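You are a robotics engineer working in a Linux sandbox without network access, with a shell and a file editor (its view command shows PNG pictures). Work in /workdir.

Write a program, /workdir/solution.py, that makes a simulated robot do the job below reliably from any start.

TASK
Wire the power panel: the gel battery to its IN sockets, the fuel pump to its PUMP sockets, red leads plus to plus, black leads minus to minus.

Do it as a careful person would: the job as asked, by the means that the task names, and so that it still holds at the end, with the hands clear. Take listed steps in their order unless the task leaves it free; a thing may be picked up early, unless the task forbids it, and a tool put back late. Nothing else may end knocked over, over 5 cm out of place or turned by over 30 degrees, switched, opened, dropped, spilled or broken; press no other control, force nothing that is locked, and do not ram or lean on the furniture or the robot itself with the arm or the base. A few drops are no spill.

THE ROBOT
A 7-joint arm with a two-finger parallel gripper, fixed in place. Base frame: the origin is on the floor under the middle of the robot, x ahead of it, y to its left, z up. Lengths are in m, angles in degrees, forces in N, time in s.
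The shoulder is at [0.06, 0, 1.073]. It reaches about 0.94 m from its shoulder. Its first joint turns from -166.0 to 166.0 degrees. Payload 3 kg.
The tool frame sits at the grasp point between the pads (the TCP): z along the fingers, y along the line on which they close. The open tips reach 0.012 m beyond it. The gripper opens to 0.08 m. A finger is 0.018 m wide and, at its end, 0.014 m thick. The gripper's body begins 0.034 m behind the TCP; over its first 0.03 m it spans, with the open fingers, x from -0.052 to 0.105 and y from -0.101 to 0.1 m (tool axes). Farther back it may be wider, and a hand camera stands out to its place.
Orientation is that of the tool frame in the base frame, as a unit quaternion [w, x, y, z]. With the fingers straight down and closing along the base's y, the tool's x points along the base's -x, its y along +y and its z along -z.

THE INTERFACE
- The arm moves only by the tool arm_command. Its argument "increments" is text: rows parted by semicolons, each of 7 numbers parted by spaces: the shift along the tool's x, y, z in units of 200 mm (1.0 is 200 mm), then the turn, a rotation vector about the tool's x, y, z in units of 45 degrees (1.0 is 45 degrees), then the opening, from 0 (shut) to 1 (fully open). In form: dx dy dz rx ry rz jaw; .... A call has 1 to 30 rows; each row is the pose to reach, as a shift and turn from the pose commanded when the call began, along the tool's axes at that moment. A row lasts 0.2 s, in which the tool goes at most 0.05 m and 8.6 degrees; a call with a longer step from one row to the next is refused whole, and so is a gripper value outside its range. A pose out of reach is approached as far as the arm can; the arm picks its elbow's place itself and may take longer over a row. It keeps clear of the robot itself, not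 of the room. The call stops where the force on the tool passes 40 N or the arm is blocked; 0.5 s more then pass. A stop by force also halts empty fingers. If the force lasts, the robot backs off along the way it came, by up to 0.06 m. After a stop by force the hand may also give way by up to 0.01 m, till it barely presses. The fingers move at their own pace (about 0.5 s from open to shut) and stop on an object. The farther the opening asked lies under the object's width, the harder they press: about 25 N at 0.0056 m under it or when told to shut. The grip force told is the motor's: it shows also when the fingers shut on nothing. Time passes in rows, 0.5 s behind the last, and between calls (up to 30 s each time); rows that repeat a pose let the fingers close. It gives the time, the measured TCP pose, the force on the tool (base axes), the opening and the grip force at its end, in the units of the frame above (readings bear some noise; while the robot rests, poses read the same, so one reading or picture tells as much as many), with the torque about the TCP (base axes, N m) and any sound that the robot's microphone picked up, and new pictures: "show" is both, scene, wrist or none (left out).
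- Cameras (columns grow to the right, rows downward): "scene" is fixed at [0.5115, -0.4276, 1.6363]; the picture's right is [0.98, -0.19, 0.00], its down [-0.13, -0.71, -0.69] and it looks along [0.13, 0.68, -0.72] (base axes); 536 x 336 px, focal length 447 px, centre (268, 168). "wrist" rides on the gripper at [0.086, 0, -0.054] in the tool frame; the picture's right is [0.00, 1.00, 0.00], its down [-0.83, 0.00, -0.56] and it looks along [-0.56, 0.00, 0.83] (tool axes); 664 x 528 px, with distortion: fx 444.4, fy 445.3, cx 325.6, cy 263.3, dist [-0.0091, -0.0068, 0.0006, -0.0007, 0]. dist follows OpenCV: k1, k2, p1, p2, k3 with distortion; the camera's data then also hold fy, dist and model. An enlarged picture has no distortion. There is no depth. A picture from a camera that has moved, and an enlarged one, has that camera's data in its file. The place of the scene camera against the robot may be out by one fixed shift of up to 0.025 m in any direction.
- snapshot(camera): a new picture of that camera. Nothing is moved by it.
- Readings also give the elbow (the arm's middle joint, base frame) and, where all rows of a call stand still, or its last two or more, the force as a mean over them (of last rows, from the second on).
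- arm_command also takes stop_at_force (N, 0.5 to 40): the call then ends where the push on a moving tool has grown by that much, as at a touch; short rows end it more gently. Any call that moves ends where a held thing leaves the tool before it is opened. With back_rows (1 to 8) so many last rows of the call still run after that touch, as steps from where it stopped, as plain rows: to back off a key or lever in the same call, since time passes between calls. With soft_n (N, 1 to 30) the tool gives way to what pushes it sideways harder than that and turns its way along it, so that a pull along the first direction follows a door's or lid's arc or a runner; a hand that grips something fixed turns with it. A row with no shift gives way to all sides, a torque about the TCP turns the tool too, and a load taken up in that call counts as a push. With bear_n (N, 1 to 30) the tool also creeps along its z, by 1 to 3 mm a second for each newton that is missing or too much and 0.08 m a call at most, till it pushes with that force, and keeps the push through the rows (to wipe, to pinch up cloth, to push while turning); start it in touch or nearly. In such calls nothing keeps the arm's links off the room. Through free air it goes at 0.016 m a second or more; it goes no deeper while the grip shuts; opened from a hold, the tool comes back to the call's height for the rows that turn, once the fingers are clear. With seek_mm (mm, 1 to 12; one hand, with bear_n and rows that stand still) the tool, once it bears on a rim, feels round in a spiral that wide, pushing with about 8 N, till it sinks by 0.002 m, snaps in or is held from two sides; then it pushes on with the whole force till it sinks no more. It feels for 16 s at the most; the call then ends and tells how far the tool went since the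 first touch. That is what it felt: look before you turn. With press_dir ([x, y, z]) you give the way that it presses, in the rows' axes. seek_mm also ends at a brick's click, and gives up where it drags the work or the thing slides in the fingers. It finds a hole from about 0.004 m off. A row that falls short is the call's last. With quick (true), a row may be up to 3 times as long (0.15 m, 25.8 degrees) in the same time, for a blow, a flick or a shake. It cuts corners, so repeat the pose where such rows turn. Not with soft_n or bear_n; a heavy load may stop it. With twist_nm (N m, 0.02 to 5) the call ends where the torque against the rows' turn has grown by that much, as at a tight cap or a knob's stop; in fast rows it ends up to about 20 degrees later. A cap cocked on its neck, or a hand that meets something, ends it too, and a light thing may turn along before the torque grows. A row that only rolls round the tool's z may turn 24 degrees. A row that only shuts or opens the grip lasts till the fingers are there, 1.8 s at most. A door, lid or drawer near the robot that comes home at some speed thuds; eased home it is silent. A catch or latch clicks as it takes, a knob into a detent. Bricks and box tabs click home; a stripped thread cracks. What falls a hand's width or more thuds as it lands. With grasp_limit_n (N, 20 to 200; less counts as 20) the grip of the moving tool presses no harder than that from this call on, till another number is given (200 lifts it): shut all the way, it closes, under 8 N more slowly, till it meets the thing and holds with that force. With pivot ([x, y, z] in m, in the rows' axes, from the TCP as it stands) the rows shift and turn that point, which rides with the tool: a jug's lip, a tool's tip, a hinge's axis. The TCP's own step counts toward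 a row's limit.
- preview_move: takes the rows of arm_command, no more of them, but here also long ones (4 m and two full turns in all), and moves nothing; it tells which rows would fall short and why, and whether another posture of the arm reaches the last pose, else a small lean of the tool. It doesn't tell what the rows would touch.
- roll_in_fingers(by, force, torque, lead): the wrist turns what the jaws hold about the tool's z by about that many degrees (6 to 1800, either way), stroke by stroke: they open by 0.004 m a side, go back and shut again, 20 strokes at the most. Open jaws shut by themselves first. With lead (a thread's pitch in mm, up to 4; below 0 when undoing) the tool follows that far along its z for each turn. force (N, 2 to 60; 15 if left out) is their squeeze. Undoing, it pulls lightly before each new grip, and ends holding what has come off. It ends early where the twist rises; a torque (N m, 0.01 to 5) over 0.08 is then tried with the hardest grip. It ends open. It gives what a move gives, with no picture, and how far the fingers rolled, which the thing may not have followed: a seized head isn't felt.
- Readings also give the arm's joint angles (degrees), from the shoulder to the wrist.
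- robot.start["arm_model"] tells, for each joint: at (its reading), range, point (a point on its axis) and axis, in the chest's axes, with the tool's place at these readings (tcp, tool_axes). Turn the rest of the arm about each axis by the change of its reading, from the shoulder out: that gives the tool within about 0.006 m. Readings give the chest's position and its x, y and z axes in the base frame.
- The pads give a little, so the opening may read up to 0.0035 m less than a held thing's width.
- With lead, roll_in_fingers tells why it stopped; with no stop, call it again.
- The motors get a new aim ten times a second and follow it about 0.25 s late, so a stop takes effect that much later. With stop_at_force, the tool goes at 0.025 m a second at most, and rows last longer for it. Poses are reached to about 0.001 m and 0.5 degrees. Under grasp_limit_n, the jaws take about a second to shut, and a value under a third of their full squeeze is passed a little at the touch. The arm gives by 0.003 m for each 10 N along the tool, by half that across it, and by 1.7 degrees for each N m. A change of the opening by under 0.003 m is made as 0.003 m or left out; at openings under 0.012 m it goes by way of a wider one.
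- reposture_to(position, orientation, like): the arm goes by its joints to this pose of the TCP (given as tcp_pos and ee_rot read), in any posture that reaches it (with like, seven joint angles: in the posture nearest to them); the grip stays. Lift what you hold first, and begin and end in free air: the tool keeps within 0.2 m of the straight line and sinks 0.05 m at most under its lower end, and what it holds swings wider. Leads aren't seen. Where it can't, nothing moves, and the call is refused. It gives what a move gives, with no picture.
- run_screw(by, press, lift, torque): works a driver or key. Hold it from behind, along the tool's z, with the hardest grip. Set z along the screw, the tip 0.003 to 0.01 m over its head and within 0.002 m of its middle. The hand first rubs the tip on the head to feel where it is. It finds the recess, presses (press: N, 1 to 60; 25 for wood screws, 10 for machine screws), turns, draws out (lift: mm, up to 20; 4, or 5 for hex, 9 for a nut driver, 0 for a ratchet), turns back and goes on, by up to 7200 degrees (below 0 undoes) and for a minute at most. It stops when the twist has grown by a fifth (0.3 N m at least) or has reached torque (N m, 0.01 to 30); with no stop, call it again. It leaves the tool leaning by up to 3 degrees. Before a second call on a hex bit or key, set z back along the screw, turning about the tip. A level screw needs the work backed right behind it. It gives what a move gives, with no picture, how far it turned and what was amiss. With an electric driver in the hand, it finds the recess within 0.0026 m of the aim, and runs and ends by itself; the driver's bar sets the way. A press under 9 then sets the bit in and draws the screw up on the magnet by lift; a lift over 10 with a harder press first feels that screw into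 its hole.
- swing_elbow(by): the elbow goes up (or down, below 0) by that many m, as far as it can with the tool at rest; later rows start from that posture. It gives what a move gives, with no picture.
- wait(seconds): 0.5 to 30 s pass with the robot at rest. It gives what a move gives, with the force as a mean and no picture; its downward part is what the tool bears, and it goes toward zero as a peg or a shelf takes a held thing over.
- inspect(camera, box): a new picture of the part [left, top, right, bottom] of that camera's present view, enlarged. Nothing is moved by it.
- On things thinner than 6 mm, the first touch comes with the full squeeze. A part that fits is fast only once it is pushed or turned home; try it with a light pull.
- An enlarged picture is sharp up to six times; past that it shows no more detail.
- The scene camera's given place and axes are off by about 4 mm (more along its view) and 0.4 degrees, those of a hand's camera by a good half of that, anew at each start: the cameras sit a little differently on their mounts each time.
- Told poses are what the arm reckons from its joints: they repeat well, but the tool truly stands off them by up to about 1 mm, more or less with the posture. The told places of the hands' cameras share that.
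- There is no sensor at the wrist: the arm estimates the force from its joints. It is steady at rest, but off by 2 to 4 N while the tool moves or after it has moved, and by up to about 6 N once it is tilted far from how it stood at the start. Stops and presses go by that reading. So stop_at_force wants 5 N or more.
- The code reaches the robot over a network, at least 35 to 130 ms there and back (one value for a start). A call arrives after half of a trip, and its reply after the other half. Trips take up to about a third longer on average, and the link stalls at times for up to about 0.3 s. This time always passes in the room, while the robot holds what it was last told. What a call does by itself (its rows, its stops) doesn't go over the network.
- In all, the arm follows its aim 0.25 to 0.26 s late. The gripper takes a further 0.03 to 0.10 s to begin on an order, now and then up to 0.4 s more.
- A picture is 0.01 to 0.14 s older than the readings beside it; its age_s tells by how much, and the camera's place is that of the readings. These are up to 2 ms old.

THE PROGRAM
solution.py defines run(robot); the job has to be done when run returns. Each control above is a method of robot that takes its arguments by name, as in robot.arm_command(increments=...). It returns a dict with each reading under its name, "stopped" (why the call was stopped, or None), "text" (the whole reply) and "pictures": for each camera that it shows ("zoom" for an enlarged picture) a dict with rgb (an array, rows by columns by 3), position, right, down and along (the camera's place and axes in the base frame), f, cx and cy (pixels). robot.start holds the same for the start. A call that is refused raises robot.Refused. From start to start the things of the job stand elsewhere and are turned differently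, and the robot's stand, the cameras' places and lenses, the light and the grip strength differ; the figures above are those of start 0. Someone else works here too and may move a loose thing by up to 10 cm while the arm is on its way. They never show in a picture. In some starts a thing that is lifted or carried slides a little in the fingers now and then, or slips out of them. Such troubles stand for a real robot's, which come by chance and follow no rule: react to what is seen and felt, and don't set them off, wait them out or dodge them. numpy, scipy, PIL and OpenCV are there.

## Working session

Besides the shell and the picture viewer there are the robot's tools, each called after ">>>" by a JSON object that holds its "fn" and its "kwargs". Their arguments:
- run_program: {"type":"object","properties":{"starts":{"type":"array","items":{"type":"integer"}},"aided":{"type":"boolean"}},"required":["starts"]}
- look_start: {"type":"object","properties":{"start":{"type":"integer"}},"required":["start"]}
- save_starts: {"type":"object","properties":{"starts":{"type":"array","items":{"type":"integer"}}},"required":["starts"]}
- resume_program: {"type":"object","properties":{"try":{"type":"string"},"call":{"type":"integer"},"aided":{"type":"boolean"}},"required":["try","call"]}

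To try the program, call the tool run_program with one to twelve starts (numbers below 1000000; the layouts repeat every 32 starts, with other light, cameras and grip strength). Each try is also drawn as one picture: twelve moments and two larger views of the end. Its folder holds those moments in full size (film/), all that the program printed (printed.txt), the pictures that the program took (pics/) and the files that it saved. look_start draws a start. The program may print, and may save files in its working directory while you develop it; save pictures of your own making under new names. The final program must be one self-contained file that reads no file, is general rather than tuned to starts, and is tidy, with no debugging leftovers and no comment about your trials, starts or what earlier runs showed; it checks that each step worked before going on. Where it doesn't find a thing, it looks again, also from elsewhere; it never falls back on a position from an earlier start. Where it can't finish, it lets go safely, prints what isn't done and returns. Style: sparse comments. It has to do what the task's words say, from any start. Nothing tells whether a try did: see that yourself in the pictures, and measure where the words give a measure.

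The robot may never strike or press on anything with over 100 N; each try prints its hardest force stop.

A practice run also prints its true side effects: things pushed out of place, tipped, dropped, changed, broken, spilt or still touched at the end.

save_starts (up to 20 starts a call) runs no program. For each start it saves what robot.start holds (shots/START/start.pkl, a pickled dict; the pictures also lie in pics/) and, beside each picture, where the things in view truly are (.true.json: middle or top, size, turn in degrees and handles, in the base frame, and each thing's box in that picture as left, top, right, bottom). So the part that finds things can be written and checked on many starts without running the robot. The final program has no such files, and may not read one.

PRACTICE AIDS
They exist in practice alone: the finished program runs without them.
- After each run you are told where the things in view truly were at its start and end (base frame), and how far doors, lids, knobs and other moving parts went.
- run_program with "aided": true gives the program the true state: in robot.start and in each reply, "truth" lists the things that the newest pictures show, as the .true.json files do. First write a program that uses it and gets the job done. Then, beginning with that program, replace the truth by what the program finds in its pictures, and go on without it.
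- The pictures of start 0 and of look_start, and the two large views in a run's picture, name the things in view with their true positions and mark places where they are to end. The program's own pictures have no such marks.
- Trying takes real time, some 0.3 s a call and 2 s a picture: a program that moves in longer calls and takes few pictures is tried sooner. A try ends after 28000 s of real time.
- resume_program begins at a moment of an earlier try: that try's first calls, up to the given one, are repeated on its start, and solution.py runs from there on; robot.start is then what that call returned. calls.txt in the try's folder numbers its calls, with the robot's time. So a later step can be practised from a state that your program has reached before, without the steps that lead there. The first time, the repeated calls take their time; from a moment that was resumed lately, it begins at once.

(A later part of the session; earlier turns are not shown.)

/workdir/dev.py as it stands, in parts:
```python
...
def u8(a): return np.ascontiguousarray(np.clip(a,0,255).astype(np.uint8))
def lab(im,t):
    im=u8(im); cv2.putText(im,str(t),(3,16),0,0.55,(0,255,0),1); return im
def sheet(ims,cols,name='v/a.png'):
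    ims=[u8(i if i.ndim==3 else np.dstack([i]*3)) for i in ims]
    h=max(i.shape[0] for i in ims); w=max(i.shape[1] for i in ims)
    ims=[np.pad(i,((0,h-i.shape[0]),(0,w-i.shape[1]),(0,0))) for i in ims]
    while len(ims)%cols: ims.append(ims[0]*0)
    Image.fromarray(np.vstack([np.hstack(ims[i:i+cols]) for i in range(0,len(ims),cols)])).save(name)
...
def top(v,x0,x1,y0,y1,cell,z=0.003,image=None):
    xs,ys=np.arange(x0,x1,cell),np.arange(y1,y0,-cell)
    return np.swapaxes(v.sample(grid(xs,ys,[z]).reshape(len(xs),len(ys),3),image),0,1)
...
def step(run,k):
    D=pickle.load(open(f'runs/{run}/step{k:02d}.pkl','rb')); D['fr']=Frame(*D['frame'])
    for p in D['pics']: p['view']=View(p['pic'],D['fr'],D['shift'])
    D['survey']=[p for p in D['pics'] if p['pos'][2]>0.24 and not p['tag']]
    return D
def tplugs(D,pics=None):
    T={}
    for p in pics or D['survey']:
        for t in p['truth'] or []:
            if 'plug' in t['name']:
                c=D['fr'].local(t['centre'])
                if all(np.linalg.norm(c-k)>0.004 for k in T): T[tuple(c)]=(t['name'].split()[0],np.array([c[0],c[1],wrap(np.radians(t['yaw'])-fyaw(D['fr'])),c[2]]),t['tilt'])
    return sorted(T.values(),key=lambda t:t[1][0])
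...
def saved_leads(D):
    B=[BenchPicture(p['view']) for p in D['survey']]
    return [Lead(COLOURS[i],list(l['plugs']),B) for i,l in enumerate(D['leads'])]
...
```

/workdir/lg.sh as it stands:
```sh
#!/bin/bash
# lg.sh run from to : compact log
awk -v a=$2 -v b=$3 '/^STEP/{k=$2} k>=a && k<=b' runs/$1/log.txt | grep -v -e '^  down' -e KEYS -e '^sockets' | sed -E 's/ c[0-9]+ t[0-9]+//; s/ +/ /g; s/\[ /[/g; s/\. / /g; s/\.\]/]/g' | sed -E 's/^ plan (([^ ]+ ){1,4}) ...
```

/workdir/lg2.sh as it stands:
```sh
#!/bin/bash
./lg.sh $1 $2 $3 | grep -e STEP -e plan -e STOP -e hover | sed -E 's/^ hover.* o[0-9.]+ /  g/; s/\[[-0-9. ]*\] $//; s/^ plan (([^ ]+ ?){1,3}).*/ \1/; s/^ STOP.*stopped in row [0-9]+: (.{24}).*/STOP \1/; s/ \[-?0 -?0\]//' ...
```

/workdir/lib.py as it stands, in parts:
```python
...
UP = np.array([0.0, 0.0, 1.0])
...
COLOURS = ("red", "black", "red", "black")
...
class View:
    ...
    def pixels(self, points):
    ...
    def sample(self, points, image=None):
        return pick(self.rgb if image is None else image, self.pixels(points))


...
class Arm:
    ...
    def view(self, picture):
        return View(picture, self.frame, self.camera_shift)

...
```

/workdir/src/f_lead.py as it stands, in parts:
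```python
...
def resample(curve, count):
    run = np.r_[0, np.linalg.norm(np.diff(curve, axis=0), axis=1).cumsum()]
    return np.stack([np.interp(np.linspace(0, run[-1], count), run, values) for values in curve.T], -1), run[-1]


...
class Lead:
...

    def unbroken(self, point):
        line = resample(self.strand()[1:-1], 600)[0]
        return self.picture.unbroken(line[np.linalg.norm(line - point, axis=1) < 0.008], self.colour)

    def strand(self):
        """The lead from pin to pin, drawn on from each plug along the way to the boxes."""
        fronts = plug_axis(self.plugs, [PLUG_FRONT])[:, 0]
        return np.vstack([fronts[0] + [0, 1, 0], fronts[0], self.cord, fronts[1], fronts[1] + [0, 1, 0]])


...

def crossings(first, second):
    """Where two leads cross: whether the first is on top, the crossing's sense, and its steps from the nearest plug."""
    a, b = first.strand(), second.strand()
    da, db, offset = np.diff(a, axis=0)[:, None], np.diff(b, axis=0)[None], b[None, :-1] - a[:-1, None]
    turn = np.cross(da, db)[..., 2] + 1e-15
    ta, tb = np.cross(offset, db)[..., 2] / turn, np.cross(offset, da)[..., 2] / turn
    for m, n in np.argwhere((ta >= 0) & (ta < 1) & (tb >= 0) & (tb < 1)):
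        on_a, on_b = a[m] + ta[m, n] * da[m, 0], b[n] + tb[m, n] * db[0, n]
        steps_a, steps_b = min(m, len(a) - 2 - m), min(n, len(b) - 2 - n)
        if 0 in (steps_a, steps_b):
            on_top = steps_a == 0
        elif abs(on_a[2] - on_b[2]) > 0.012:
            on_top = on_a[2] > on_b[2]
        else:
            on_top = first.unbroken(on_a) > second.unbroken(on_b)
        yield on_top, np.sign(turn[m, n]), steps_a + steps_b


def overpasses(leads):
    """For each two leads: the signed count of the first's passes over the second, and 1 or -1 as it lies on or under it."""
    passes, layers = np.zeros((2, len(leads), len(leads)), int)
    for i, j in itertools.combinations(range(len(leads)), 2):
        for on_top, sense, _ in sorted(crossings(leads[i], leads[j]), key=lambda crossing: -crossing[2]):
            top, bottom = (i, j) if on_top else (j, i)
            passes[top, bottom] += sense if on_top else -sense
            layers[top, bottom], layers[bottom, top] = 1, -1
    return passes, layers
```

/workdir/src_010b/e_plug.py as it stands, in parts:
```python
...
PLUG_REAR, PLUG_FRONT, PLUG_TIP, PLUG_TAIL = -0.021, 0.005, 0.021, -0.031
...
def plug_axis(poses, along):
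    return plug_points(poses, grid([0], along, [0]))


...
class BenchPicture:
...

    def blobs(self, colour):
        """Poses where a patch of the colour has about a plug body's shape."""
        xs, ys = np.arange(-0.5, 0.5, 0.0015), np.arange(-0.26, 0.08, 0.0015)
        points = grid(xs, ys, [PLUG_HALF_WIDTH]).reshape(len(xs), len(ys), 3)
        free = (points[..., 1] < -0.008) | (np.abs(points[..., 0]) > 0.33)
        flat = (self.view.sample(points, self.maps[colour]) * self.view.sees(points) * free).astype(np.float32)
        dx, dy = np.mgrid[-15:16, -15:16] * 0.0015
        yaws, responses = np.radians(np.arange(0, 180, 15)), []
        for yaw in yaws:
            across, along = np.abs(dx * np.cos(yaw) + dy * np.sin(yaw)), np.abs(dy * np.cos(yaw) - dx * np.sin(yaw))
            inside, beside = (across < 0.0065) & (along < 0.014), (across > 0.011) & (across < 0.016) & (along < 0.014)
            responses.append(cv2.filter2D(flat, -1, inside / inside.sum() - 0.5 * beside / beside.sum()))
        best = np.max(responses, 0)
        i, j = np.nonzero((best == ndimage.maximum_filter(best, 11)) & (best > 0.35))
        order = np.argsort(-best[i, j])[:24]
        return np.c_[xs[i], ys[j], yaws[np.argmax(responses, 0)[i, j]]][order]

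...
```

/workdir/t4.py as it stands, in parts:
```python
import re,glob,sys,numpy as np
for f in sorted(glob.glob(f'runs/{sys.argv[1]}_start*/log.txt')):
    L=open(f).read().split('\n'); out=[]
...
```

View /workdir/v/a.png

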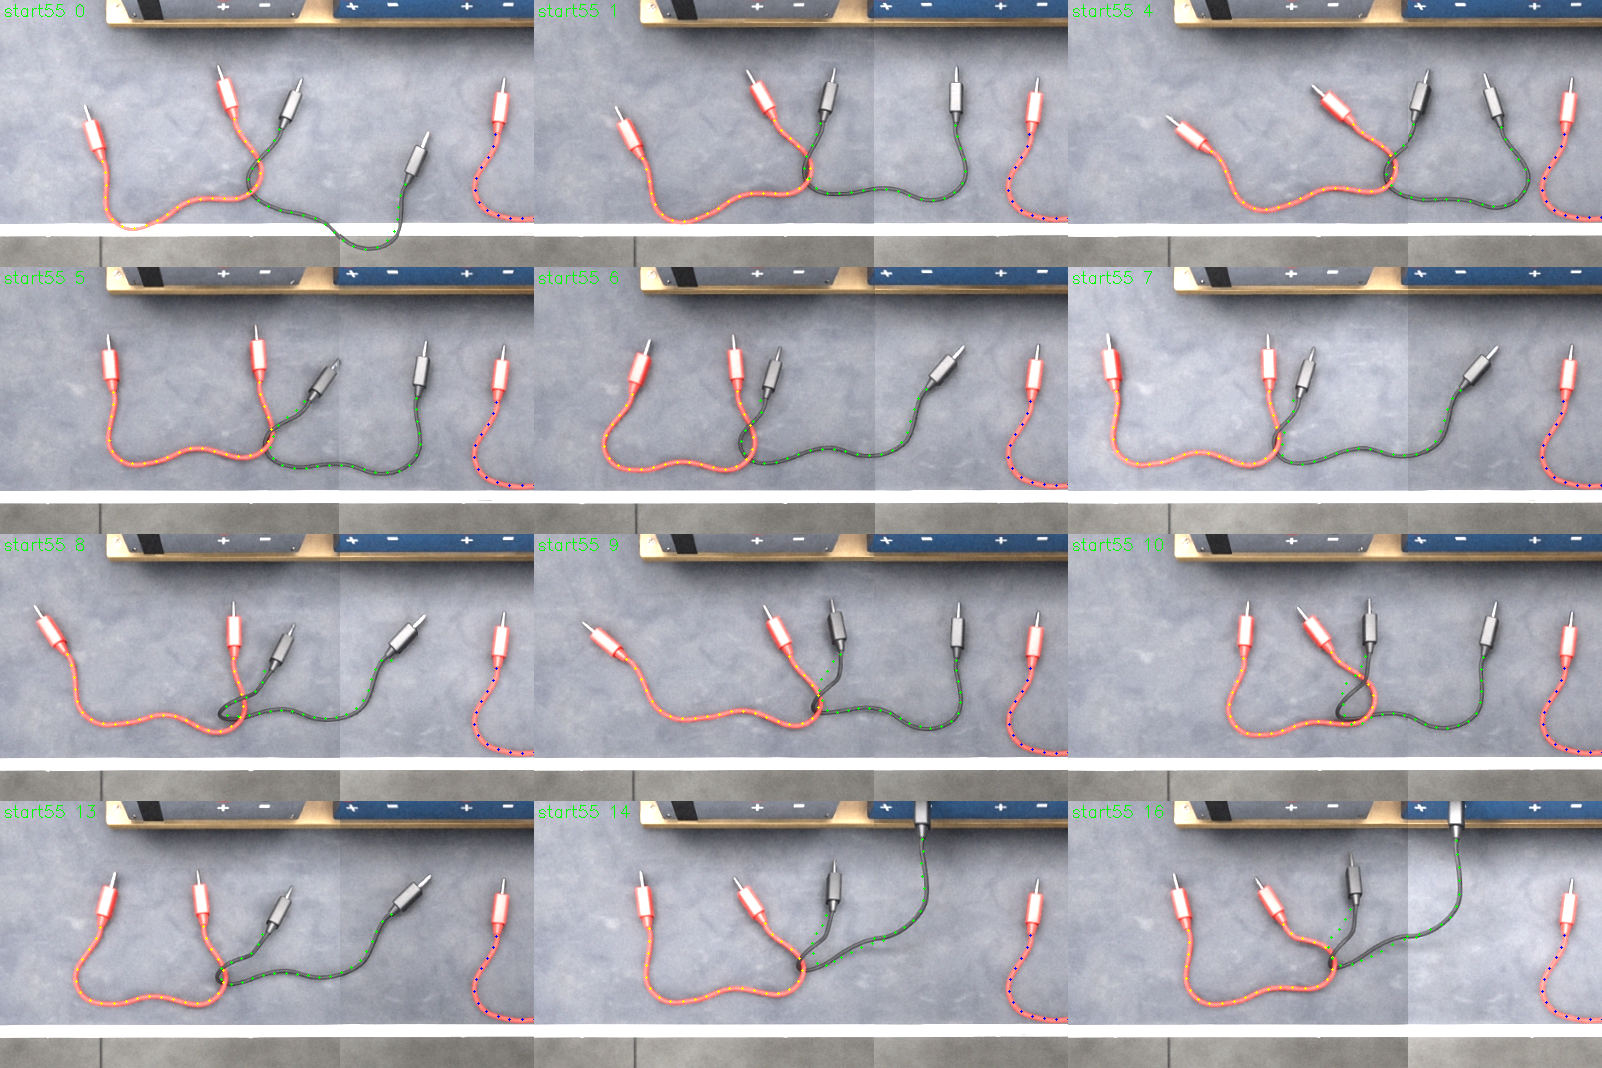

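View /workdir/v/b.png

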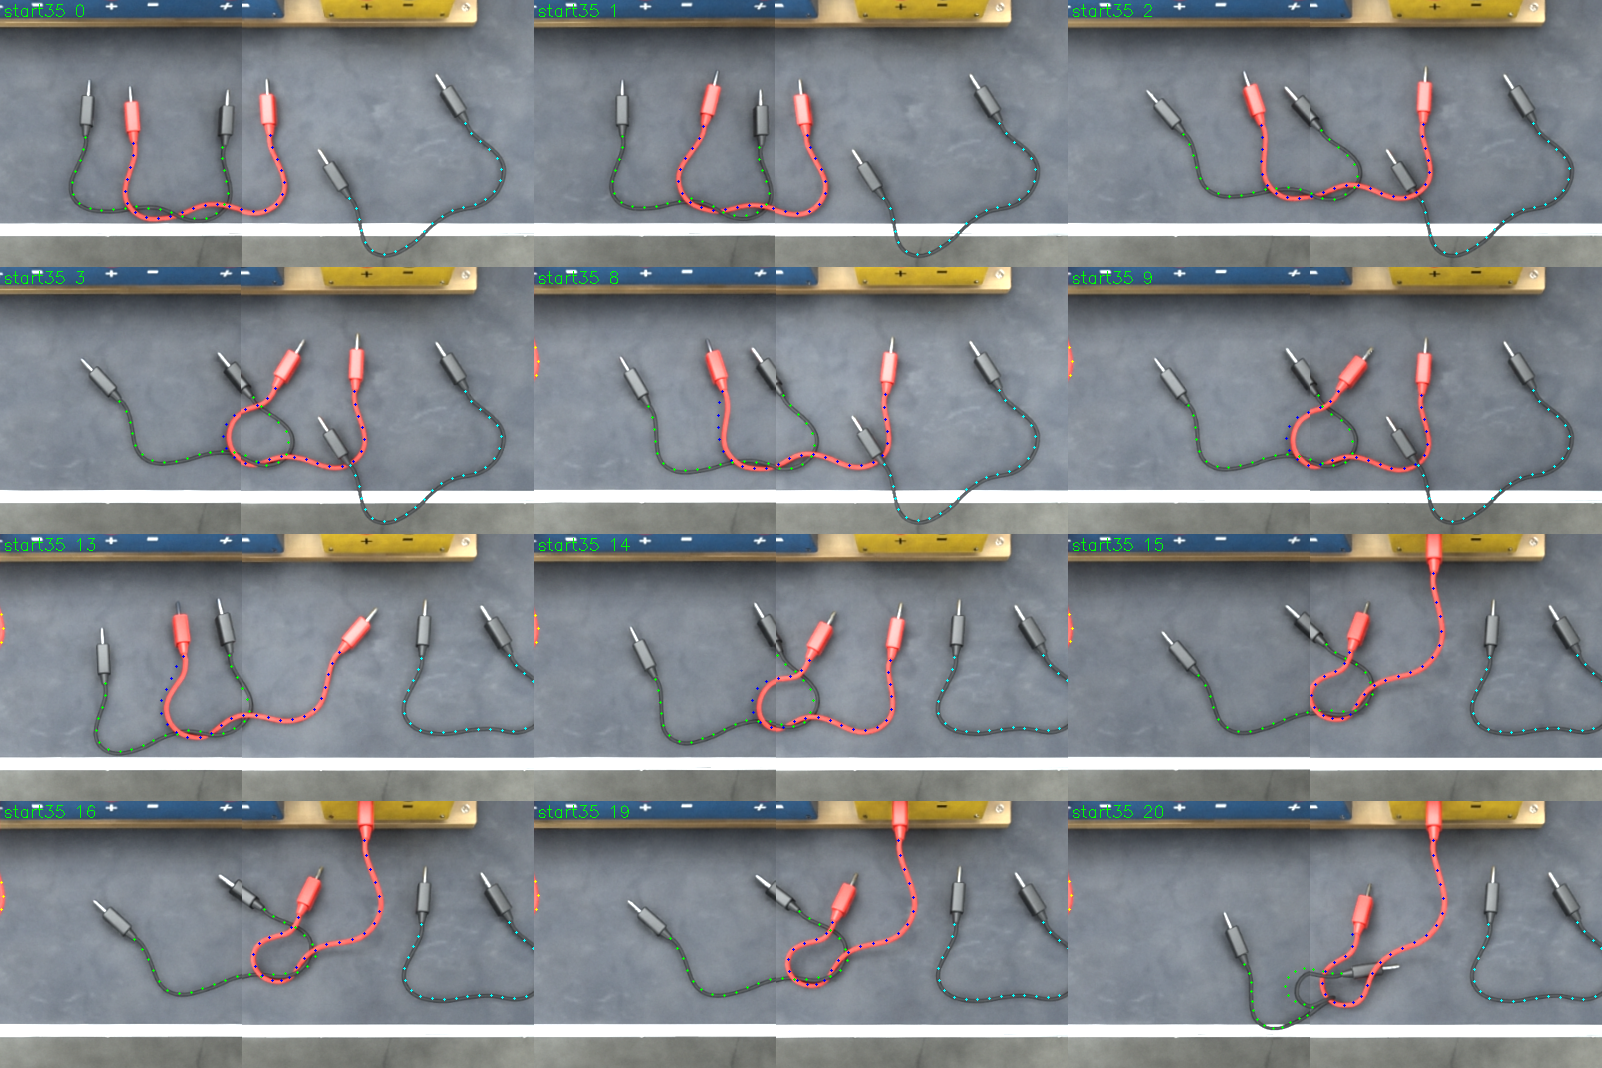

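```bash
cd /workdir && ./lg2.sh 011_start37 0 8; ./lg2.sh 011_start33 0 16; ./lg2.sh 011_start48 0 17; ./lg2.sh 011_start51 0 15
```

```text
0 -303,-68,-3 -179,-76,-3 | -122,-109,4 1,-99,6 | -60,-86,-6 63,-101,-7 | 142,-125,-12 264,-150,-12 {2/1: 1} b3R! r2R@12 r2L@6 g0 0.64 
1 -303,-67,-3 -180,-76,-4 | -122,-108,3 1,-99,4 | -61,-86,-6 63,-101,-7 | 143,-119,34 in {2/1: 1} r2L@-4 r2R@12 r2L@6 g0 0.78 
2 -303,-68,-3 -179,-76,-5 | -123,-108,5 0,-99,3 | -40,-62,-10 63,-100,-5 | 143,-119,34 in {2/1: 1} r2R@12 r2L@6 r2R@18 g0 0.79 
3 -303,-67,-3 -179,-76,-3 | -123,-108,4 0,-99,4 | -36,-60,24 118,-61,1 | 143,-119,35 in {2/1: 1} r2L@6 r2R@18 b1R! g0 0.78 
4 -303,-67,-3 -179,-76,-4 | -122,-108,4 2,-99,5 | 62,-64,-27 119,-63,7 | 143,-119,35 in {} r2R@20 r2L! b1R! g0 0.79 
5 -303,-67,-3 -179,-76,-3 | -122,-108,4 0,-99,3 | 66,-62,11 198,-63,2 | 143,-119,33 in {2/3: -1} r2L! b1R! r0R@-16 g0 0.79 
6 -303,-68,-3 -180,-77,-4 | -122,-108,3 -4,-193,-81 | in 198,-62,-2 | -122,-147,-5 2,-99,4 {3/1: 1} b3L@-8 r2R@24 b3R@4 g1 0.39 
7 -303,-68,-3 -180,-76,-3 | -123,-147,-8 2,-99,5 | in 199,-62,-2 | -122,-109,4 7,-138,14 {1/3: 1, 3/1: 1} b1R@-4 r0R@-24 b1L@-18 g1 0.68 
8 -303,-68,-3 -180,-76,-4 | -123,-109,-6 -42,-64,12 | in 198,-62,-1 | 159,-142,26 in {2/3: -1} 


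0 -333,-87,-22 -218,-134,-22 | -24,-74,5 99,-70,6 | 31,-116,6 154,-105,6 | 277,-48,25 389,5,22 {2/1: 1} r2R@20 r2L@16 b1R@4 g0 0.77 
1 -333,-87,-22 -218,-134,-22 | -24,-75,5 99,-71,2 | 34,-113,39 200,-62,1 | 276,-47,24 390,-5,13 {2/1: 1} r2L@16 b1R@4 r2L! g0 0.76 
2 -333,-87,-22 -218,-134,-23 | -25,-74,5 99,-70,2 | 159,-64,-4 205,-66,44 | 276,-47,24 388,5,24 {} b1R@4 r2L! r2R! g0 0.58 
3 -333,-87,-22 -218,-134,-23 | -26,-77,-22 40,-62,6 | 159,-65,-4 205,-67,44 | 276,-48,25 388,4,24 {} r0L@-30 r0R@-14 r0L! g0 0.75 
4 -299,-64,-17 -218,-136,-8 | -27,-77,-22 39,-62,8 | 159,-64,-4 205,-66,44 | 277,-47,25 389,3,17 {} r0R@-14 r0L! r0R! g0 0.75 
5 -293,-62,24 -140,-61,1 | -26,-77,-22 39,-61,8 | 159,-64,-4 205,-66,44 | 277,-47,25 389,5,24 {} r0L! r0R! r2L! g0 0.75 
6 in -139,-61,13 | -26,-77,-22 39,-61,6 | 159,-64,-4 204,-66,44 | 276,-47,25 387,3,18 {} r0R! r2L! r2R! g0 0.75 
7 in in | -27,-77,-22 39,-61,7 | 159,-64,-4 205,-66,44 | 276,-47,25 389,5,26 {} b1L@-12 b1R@-4 b1L! g0 0.64 
8 in in | -119,-61,2 38,-62,-9 | 159,-65,-4 205,-66,44 | 277,-48,25 389,-5,13 {0/1: -1} r2R! b1R! r2L@8 g2 0.77 
9 in in | -119,-61,1 38,-61,-9 | 158,-65,-15 in | 277,-48,25 389,5,22 {0/1: -1} b3R@34 b1R! r2L@8 g0 0.57 
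10 in in | -119,-61,2 38,-61,-9 | 158,-64,-15 in | 274,-54,-27 339,-64,3 {0/1: -1} b1R! r2L@6 b3L@18 g0 0.63 
11 in in | -123,-66,-21 in | 158,-64,-15 in | 275,-53,-27 339,-63,3 {0/1: -1} r2L@6 b3L@18 b3R! g0 0.76 
12 in in | -123,-65,-27 in | 56,-62,30 in | 275,-54,-27 340,-64,3 {0/1: -1} b3L@18 b3R! b3L! g0 [10.7 -5.5] 0.60 
13 in in | -124,-65,-27 in | 57,-62,29 in | 180,-59,2 336,-61,-25 {0/1: -1, 2/3: -1} b3R! r2L! b3L! g0 0.55 
14 in in | -124,-65,-27 in | 57,-62,31 in | 181,-61,-11 in {0/1: -1, 2/3: -1} r2L! b3L! b1L! g0 0.77 
15 in in | -124,-65,-27 in | in in | 178,-50,-22 in {0/1: -1, 2/3: -1} b3L! b1L! cost g4 0.52 STOP the force on the tool ch 
16 in in | -124,-65,-27 in | in in | 137,-57,17 in {0/1: -1, 2/3: -1} b3L! b1L! cost g2 [11.9 1.8] 0.36 


0 -341,-46,-18 -223,-86,-20 | -121,-117,1 3,-119,-0 | -49,-81,-17 70,-118,-18 | 137,-104,13 258,-80,12 {1/2: -1} b3L! r2L@0 b1R! g0 0.61 
1 -341,-46,-18 -224,-84,-18 | -121,-117,1 5,-119,-2 | -48,-80,-18 70,-118,-17 | in 257,-77,-17 {1/2: -1} r2L@0 b1R! r2R@16 g0 0.76 
2 -341,-46,-18 -224,-85,-18 | -121,-117,0 5,-119,-1 | 2,-61,-26 69,-118,-20 | in 258,-77,-20 {1/2: -1} b1R@-6 b1L! b1R! g0 0.66 
3 -341,-46,-18 -224,-86,-18 | -122,-119,-14 -62,-65,14 | 3,-62,-29 69,-118,-20 | in 258,-77,-20 {} b3R@28 b1L! r2R@16 g0 0.66 
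4 -341,-46,-18 -224,-86,-19 | -122,-119,-14 -62,-63,14 | 2,-61,-26 69,-118,-19 | in 281,-63,-25 {} b3R@28 b1L! r2R@16 g0 0.66 
5 -341,-46,-18 -224,-86,-19 | -122,-119,-14 -61,-63,12 | 3,-63,-28 69,-118,-19 | in 283,-62,-28 {} b3R@28 b1L! r2R@16 g4 0.61 
6 -341,-46,-18 -224,-86,-18 | -122,-119,-14 -61,-63,12 | 3,-63,-28 69,-118,-19 | in 282,-62,-27 {} b1L! r0L@-30 r2R@16 g0 0.62 
7 -341,-46,-18 -223,-86,-20 | in -63,-61,-8 | 3,-63,-29 69,-118,-19 | in 281,-61,-24 {} r0L@-30 r2R@16 r2L! g0 0.74 
8 -301,-61,-8 -223,-89,13 | in -64,-62,-9 | 3,-63,-29 69,-118,-18 | in 281,-61,-23 {} r2R@16 r2L! r2R! g0 0.77 
9 -300,-62,-8 -223,-89,13 | in -63,-61,-8 | 10,-57,34 160,-60,-2 | in 280,-61,-30 {3/2: 1} b3R! b1R! r0R@-16 g8 0.61 
10 -300,-61,-8 -223,-89,14 | in -64,-63,-11 | 10,-57,33 165,-51,-2 | in 239,-61,-2 {3/2: 1} r2L! b1R! r0R@-16 g2 0.77 
11 -300,-62,-8 -223,-89,14 | in -64,-62,-9 | in 168,-54,17 | in 239,-61,-3 {3/2: 1} b3R! b1R! r0R@-16 g0 0.63 
12 -300,-61,-8 -223,-89,14 | in -64,-61,-8 | in 168,-35,48 | in in {3/2: 1} b1R! r0R@-16 r0L! g0 0.63 
13 -300,-62,-9 -223,-89,14 | in in | in 168,-35,48 | in in {3/2: 1} r0L@-26 r0R! r0L! g0 0.74 
14 -259,-63,-9 -219,-93,43 | in in | in 168,-35,48 | in in {3/2: 1} r0R! r0L! r2R@16 g0 [-17.5 -16.5] 0.75 
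15 -256,-61,31 in | in in | in 168,-34,50 | in in {0/1: -1, 3/2: 1} r0L! r2R@16 r2R! g0 0.77 
16 in in | in in | in 168,-35,50 | in in {0/1: -1, 3/2: 1} r2R@16 r2R! cost g15 0.00 
17 in in | in in | in 168,-35,50 | in in {0/1: -1, 3/2: 1} r2R@22 r2R! cost g15 0.00 


0 -359,-112,24 -245,-64,24 | -49,-77,2 76,-74,6 | 23,-136,13 144,-109,13 | 250,-87,26 359,-27,28 {2/1: 1} r2R@18 r2L@12 r2R! g0 0.79 
1 -359,-112,23 -245,-64,23 | -49,-76,2 76,-75,6 | 24,-132,39 179,-62,3 | 250,-87,29 359,-27,30 {2/1: 1} r2L@12 r2R! b1R@2 g6 0.77 
2 -359,-112,24 -245,-64,23 | -47,-77,2 76,-75,6 | 119,-63,-4 182,-67,33 | 251,-88,29 359,-27,28 {} b3R@30 b1R@2 r2L! g0 0.59 
3 -359,-112,23 -245,-64,23 | -47,-77,4 77,-75,7 | 119,-62,-3 182,-67,33 | 251,-93,-8 296,-66,29 {} b1R@2 r0L@-32 r0R@-16 g0 0.54 
4 -360,-114,23 -246,-65,23 | -50,-79,-19 20,-61,9 | 117,-63,-4 180,-67,33 | 249,-93,-7 294,-66,31 {} r0L@-32 r0R@-16 r0L! g0 0.77 
5 -319,-63,-4 -246,-65,21 | -50,-79,-16 20,-60,7 | 118,-63,-4 181,-67,33 | 250,-93,-7 294,-66,29 {} r0R@-16 r0L@-24 r0R! g0 0.76 
6 -316,-60,26 -160,-62,1 | -49,-79,-18 20,-61,8 | 119,-62,-3 182,-66,33 | 251,-92,-8 296,-66,29 {} r0L@-24 r0R! b1L@-14 g0 0.77 
7 -241,-61,-3 -158,-64,18 | -50,-79,-17 20,-61,8 | 119,-62,-3 182,-66,33 | 251,-92,-7 296,-66,29 {} r0R! b1L@-14 b1R! g0 0.77 
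8 -240,-60,21 in | -51,-79,-17 19,-61,8 | 117,-63,-4 180,-66,33 | 249,-92,-9 294,-66,29 {} r2R! r2L! b3L! g0 0.79 
9 -240,-60,21 in | -51,-79,-17 20,-60,7 | 117,-62,0 in | 249,-92,-11 294,-66,29 {} b1L@-14 b1R! b1L! g0 [11.4 -3.6] 0.54 
10 -240,-60,21 in | -141,-61,-3 17,-59,-20 | 117,-62,0 in | 249,-92,-10 294,-66,30 {0/1: -1} r0L! r2L! b3L! g0 0.77 
11 in in | -142,-47,7 17,-59,-19 | 117,-62,0 in | 249,-92,-8 294,-65,30 {0/1: -1} r2L! b3L! b3R! g0 0.78 
12 in in | -142,-47,8 17,-59,-19 | in in | 249,-92,-9 294,-66,29 {0/1: -1} b3L! b3R! b1R! g12 [3.2 -11.6] 0.59 
13 in in | -142,-47,9 15,-59,-24 | in in | in 287,-60,-30 {0/1: -1, 3/2: 1} b1R! b1L! b3R! g0 0.54 
14 in in | -144,-43,-26 in | in in | in 287,-60,-28 {0/1: -1, 3/2: 1} b3R! b1L! cost g0 0.56 
15 in in | -145,-43,-26 in | in in | in in {0/1: -1, 3/2: 1} b1L! cost g4 0.44 
```

```bash
cd /workdir && python -c "
from dev import *
ims=[]
for s,k,x in ((37,6,0.23),(37,7,0.23),(33,15,0.23),(51,11,-0.23),(48,13,0.23),(38,10,0.23)):
    D=step(f'011_start{s}',k); p=min(D['survey'][:3],key=lambda p:abs(p['pos'][0]-x)); ims.append(lab(1.2*p['pic']['rgb'][::-1,::-1][30:450,40:640],f'{s}/{k}'))
    print(s,k,[(t[0],(t[1]*[1000,1000,57.3,1000]).round().tolist(),t[2]) for t in tplugs(D) if abs(t[1][0]-x)<0.2 and t[1][3]<0.045])
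sheet(ims,3)"
```

```text
37 6 [('black', [144.0, -118.0, 34.0, 6.0], 90), ('red', [199.0, -61.0, -2.0, 6.0], 90)]
37 7 [('black', [144.0, -118.0, 34.0, 6.0], 90), ('red', [199.0, -61.0, -2.0, 6.0], 90)]
33 15 [('black', [178.0, -50.0, -13.0, 7.0], 72)]
51 11 [('black', [-141.0, -46.0, -5.0, 9.0], 70)]
48 13 [('red', [170.0, -33.0, 37.0, 8.0], 73)]
38 10 [('red', [177.0, -39.0, 15.0, 7.0], 71)]
```

View /workdir/v/a.png

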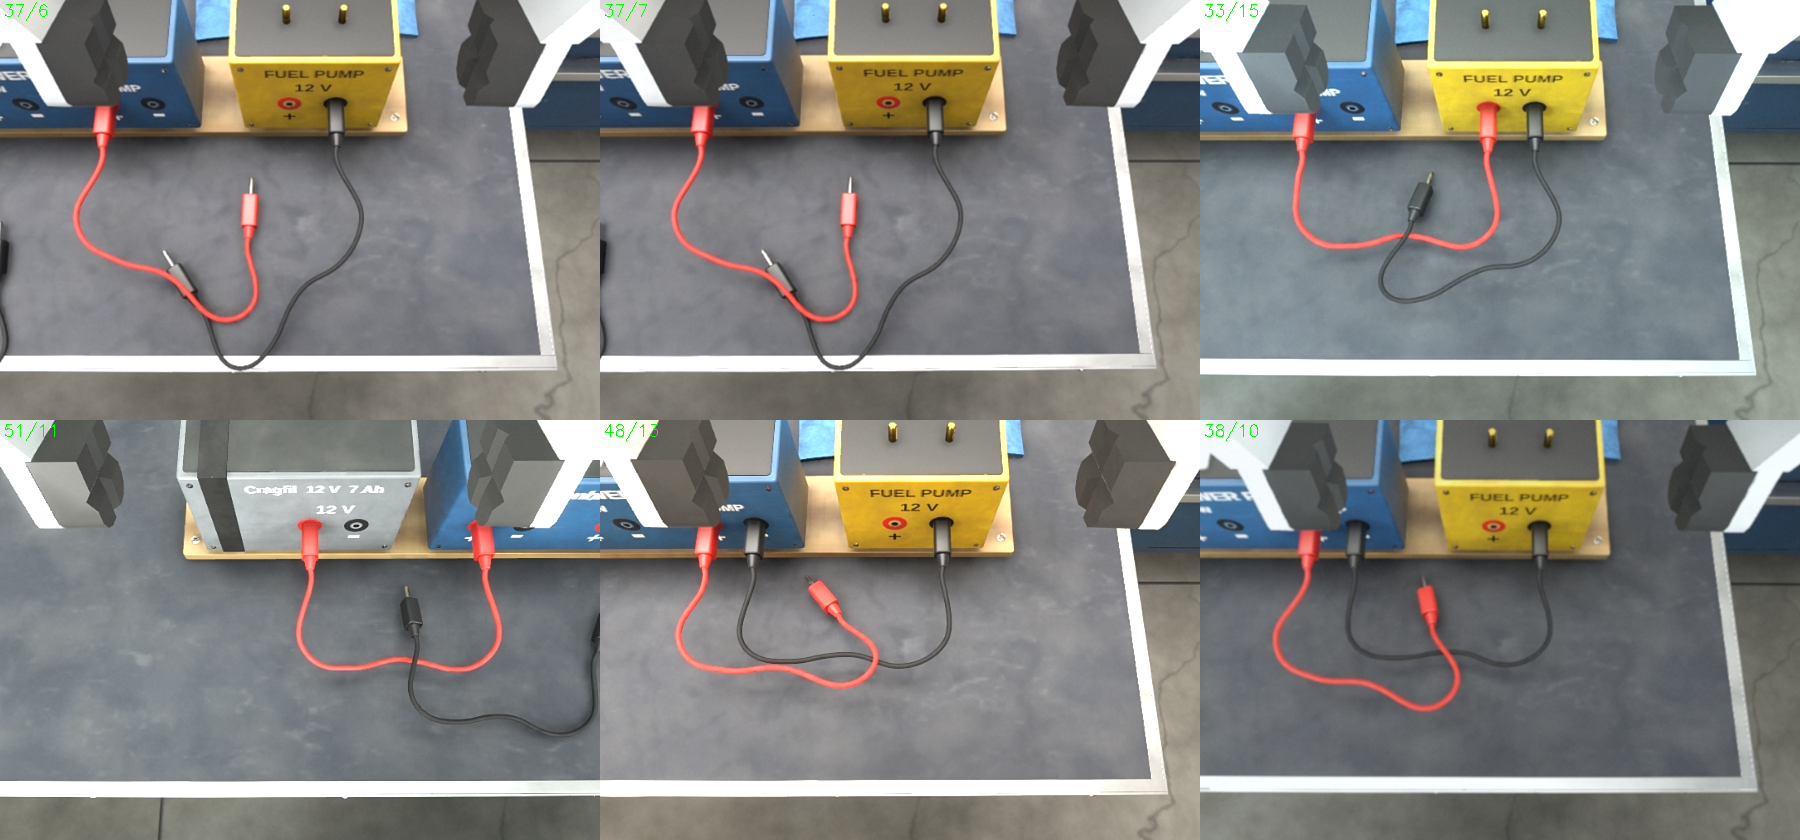

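```bash
cd /workdir && python - <<'E'
p='src/f_lead.py'; s=open(p).read()
old=s[s.index('def crossings'):]
new='''def crossings(first, second):
    """Where two leads cross: the steps along the first and along the second, and whether the first is on top."""
    a, b = first.strand(), second.strand()
    da, db, offset = np.diff(a, axis=0)[:, None], np.diff(b, axis=0)[None], b[None, :-1] - a[:-1, None]
    turn = np.cross(da, db)[..., 2] + 1e-15
    ta, tb = np.cross(offset, db)[..., 2] / turn, np.cross(offset, da)[..., 2] / turn
    for m, n in np.argwhere((ta >= 0) & (ta < 1) & (tb >= 0) & (tb < 1)):
        on_a, on_b = a[m] + ta[m, n] * da[m, 0], b[n] + tb[m, n] * db[0, n]
        reach = 0.008 + 0.6 * abs(on_a[2] - on_b[2])
        if m in (0, len(a) - 2) or n in (0, len(b) - 2):
            on_top = m in (0, len(a) - 2)
        elif first.colour == second.colour:
            on_top = on_a[2] > on_b[2]
        else:
            on_top = first.unbroken(on_a, reach) if first.colour == "red" else not second.unbroken(on_b, reach)
        yield m + ta[m, n], n + tb[m, n], on_top


def end_marks(crossed, fronts):
    """Whole numbers for the four plugs of two leads that tell how these are tangled (a Fox colouring).

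    A cord keeps its number until it passes under another, whose number is the mean of its old and new one.
    """
    unders = [[crossing[k] for crossing in crossed if crossing[2] == k] for k in (0, 1)]
    size = len(crossed) + 2

    def piece(k, step):
        return k * (len(unders[0]) + 1) + sum(under < step for under in unders[k])

    rules = np.zeros((len(crossed), size))
    for rule, crossing in zip(rules, crossed):
        k = int(crossing[2])
        np.add.at(rule, [piece(k, crossing[k]), piece(k, crossing[k]) + 1, piece(1 - k, crossing[1 - k])], [1, 1, -2])
    marks = np.array([0] + [round((-1) ** k * np.linalg.det(np.delete(rules, [0, k], 1))) for k in range(1, size)])
    order = np.argsort(fronts)
    steps = np.diff(marks[[0, len(unders[0]), len(unders[0]) + 1, -1]][order][:3])
    u, v = steps // max(np.gcd(*steps), 1)
    return np.array([0, u, u + v, v])[np.argsort(order)]


def twist(marks, i, j):
    """0 for two leads that are clear of each other, 1 if they cross once, more if they are hooked together."""
    return np.ptp(np.concatenate([marks[..., 2 * i:2 * i + 2, j], marks[..., 2 * j:2 * j + 2, i]], -1), axis=-1) - 1


def carry_over(marks, p, passed):
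    """Bring marks up to date after plug p was carried over the plugs that are flagged in `passed`."""
    own = marks[..., p // 2]
    marks[..., p // 2] = np.where(passed, 2 * np.repeat(marks[..., p, :], 2, -1) - own, own)


class Tangle:
    """How the leads are tangled: each plug's mark against each other lead, and 1 or -1 as a lead lies on or under another.

    A hook that is drawn tight hardly shows, so one that is known from `before` counts while the cords touch.
    """

    def __init__(self, leads, before=None, moved=None):
        self.fronts = np.concatenate([plug_axis(lead.plugs, [PLUG_FRONT])[:, 0, 0] for lead in leads])
        self.marks, self.layers = np.zeros((8, 4), int), np.zeros((4, 4), int)
        known, swapped = before.after(moved, self.fronts) if before else (self.marks, np.ones((8, 8), bool))
        for i, j in itertools.combinations(range(4), 2):
            plugs, against = [2 * i, 2 * i + 1, 2 * j, 2 * j + 1], [j, j, i, i]
            crossed = list(crossings(leads[i], leads[j]))
            self.marks[plugs, against] = end_marks(crossed, self.fronts[plugs])
            touching = crossed or np.linalg.norm(leads[i].cord[:, None, :2] - leads[j].cord[:, :2], axis=-1).min() < 0.009
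            if touching and not swapped[np.ix_(plugs, plugs)].any():
                if twist(known, i, j) > twist(self.marks, i, j) or COLOURS[i] == COLOURS[j]:
                    self.marks[plugs, against] = known[plugs, against]
            if twist(self.marks, i, j) == 1:
                self.layers[i, j] = 1 if self.marks[2 * i, j] == self.marks[2 * i + 1, j] else -1
            elif twist(self.marks, i, j) == 0 and crossed:
                self.layers[i, j] = 1 if crossed[0][2] else -1
        self.layers -= self.layers.T

    def after(self, moved, fronts):
        """The marks after one plug was moved, and which other plugs have changed places besides."""
        swapped = (self.fronts[:, None] < self.fronts) != (fronts[:, None] < fronts)
        marks = self.marks.copy()
        if moved is not None:
            carry_over(marks, moved, swapped[moved])
            others = np.arange(8) != moved ^ 1
            swapped[moved, others] = swapped[others, moved] = False
        return marks, swapped
'''
s=s.replace(old,new)
s=s.replace('''    def unbroken(self, point):
        line = resample(self.strand()[1:-1], 600)[0]
        return self.picture.unbroken(line[np.linalg.norm(line - point, axis=1) < 0.008], self.colour)
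''','''    def unbroken(self, point, reach):
        """Whether a red lead shows without a gap near a point, so that no black one passes over it there."""
        line = resample(self.strand()[1:-1], 600)[0]
        normal = np.cross(np.gradient(line, axis=0), UP)
        lines = line + np.linspace(-0.002, 0.002, 5)[:, None, None] * normal / (np.linalg.norm(normal, axis=1, keepdims=True) + 1e-9)
        red = (self.picture.view.sample(lines) @ [1, -0.5, -0.5]).max(0)[np.linalg.norm(line - point, axis=1) < reach]
        return red.min() > 0.7 * np.percentile(red, 70)
''')
open(p,'w').write(s)
p='src/e_plug.py'; s=open(p).read()
s=s.replace(s[s.index('    def unbroken'):s.index('    def blobs')],'')
open(p,'w').write(s)
E
./mk.sh; cat > t6.py <<'E'
from dev import *
import sys,os
def moved_of(run):
    out={}; k=None
    for l in open(f'runs/{run}/log.txt'):
        if l.startswith('STEP'): k=int(l.split()[1])
        m=re.match(r' plan [rb](\d)([LR])',l)
        if m: out[k]=2*int(m[1])+(m[2]=='R')
    return out
def tw(T): return {f'{i}{j}':(int(twist(T.marks,i,j)),int(T.layers[i,j])) for i,j in itertools.combinations(range(4),2)}
if __name__=='__main__':
  for run in sorted(glob.glob(f'runs/{sys.argv[1]}')):
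    run=run[5:]; mv=moved_of(run); prev=None; out=[]
    for k in range(30):
        try: D=step(run,k)
        except FileNotFoundError: break
        if not D.get('leads'): prev=None; continue
        L=saved_leads(D); R=Tangle(L); T=Tangle(L,prev,mv.get(k-1))
        if prev:
            kn,sw=prev.after(mv.get(k-1),R.fronts)
            for i,j in itertools.combinations(range(4),2):
                P=[2*i,2*i+1,2*j,2*j+1]; A=[j,j,i,i]; a,b=kn[P,A],R.marks[P,A]; a=a-a[0]; b=b-b[0]
                if sw[np.ix_(P,P)].any(): out.append(f'{k}:{i}{j}swap(r{twist(R.marks,i,j)})')
                elif not ((a==b).all() or (a==-b).all()): out.append(f'{k}:{i}{j} m{twist(kn,i,j)}r{twist(R.marks,i,j)}')
        else: out.append(str({a:b for a,b in tw(R).items() if b[0]>1}))
        prev=T
    print(run,' '.join(out),flush=True)
E
(python t6.py '011_*' > /tmp/a.txt &  python t6.py '010_*' > /tmp/b.txt; wait); cat /tmp/a.txt /tmp/b.txt
```

```text
011_start33 {} 8:01 m1r1 17:23 m1r1 20:01 m1r1
011_start34 {} 6:23 m1r1 8:01 m1r1
011_start35 {'12': (3, 0)} 3:23 m1r1 15:12 m4r0 16:12 m4r0 17:12 m4r0 18:12 m4r0 19:12 m4r0 20:12 m7r1 21:12 m7r3 22:12 m7r1 23:12 m7r1
011_start36 {} 10:23 m1r1
011_start37 {} 6:13swap(r1) 6:23swap(r0) 7:13 m0r2 8:13swap(r0) 8:23swap(r1) 12:01 m1r1
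011_start38 {} 7:23 m1r1 8:23 m1r1 9:23 m1r1 14:23 m1r1
011_start40 {} 11:01 m1r1
011_start41 {} 10:01 m1r1
011_start48 {} 9:23 m1r1 10:23 m1r1
011_start51 {}
011_start52 {} 9:23 m1r1 12:01 m1r1
011_start55 {'01': (2, 0)} 4:23 m1r1 5:01 m2r0 7:01 m2r0 9:01 m2r0 11:01 m2r0 12:01 m2r0 14:01 m2r0 15:01 m2r0 16:01 m2r0 16:23 m1r1 17:01 m2r0 17:23 m1r1 18:01 m2r0 19:01 m2r4 19:23 m1r1 20:01 m4r2 20:23 m1r1 21:01 m4r0 22:01 m4r0 23:23 m1r1
010_start0 {}
010_start16 {} 1:12 m2r0 2:12 m2r0 3:12 m2r0 4:12swap(r1) 5:12 m2r2 14:02swap(r0) 14:12swap(r0) 14:23swap(r0) 15:02swap(r0) 15:12swap(r0) 15:23swap(r1)
010_start18 {}
010_start19 {} 1:12 m1r1 3:12 m1r1 10:23 m1r1
010_start20 {} 1:12 m0r2 18:12 m2r0
010_start22 {}
010_start23 {'01': (2, 0)} 5:01 m2r0 5:03swap(r0) 5:12swap(r1) 5:13swap(r0) 5:23swap(r1) 6:12 m1r1 7:01 m0r2 7:03swap(r0) 7:12swap(r0) 7:13swap(r0) 7:23swap(r1) 8:01 m2r0 9:01 m2r0 11:01 m1r3 12:23 m1r1 13:01 m3r1 14:01 m3r1
010_start24 {}
010_start25 {'23': (2, 0)}
010_start27 {} 5:01 m1r1
010_start3 {'12': (3, 0)} 18:12 m7r3 18:23swap(r0) 19:12 m10r4 20:12 m10r4 21:12 m10r0 22:02swap(r0) 22:12swap(r0) 22:13swap(r0) 23:01swap(r0) 23:02swap(r1) 23:03swap(r0)
010_start7 {} 10:23 m1r1
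```

```bash
cd /workdir && cat > t7.py <<'E'
from dev import *
import sys
ims=[]
for run,k,i,j in eval(sys.argv[1]):
    D=step(run,k); L=saved_leads(D); a,b=L[i],L[j]; red=a if a.colour=='red' else b
    v=red.picture.view; C=list(crossings(a,b)); S=a.strand()
    pts=np.array([S[int(m)]+(m%1)*(S[int(m)+1]-S[int(m)]) for m,n,t in C]) if C else a.cord[24:25]
    c=v.pixels(pts).mean(0); z=3
    M=np.array([[-z,0,150+z*c[0]],[0,-z,150+z*c[1]]]); im=u8(cv2.warpAffine(v.rgb*1.2,M,(300,300),flags=cv2.INTER_CUBIC))
    for l,col in ((a,(255,255,0)),(b,(0,255,0))):
        for q in v.pixels(l.cord)@M[:,:2].T+M[:,2]: cv2.circle(im,tuple(map(int,q)),1,col,-1)
    ims.append(lab(im,f"{run[2:3]}_{run[9:]}/{k} "+' '.join((a if t else b).colour for m,n,t in C)))
sheet(ims,6)
E
python t7.py "[('011_start'+str(s),k,i,i+1) for s,k,i in [(33,8,0),(33,17,2),(33,20,0),(34,6,2),(34,8,0),(35,3,2),(36,10,2),(37,12,0),(38,7,2),(38,8,2),(40,11,0),(41,10,0),(48,9,2),(52,9,2),(55,4,2)]]+[('010_start16',1,1,2),('010_start19',1,1,2),('010_start20',1,1,2)]"
```

```text
(no output)
```

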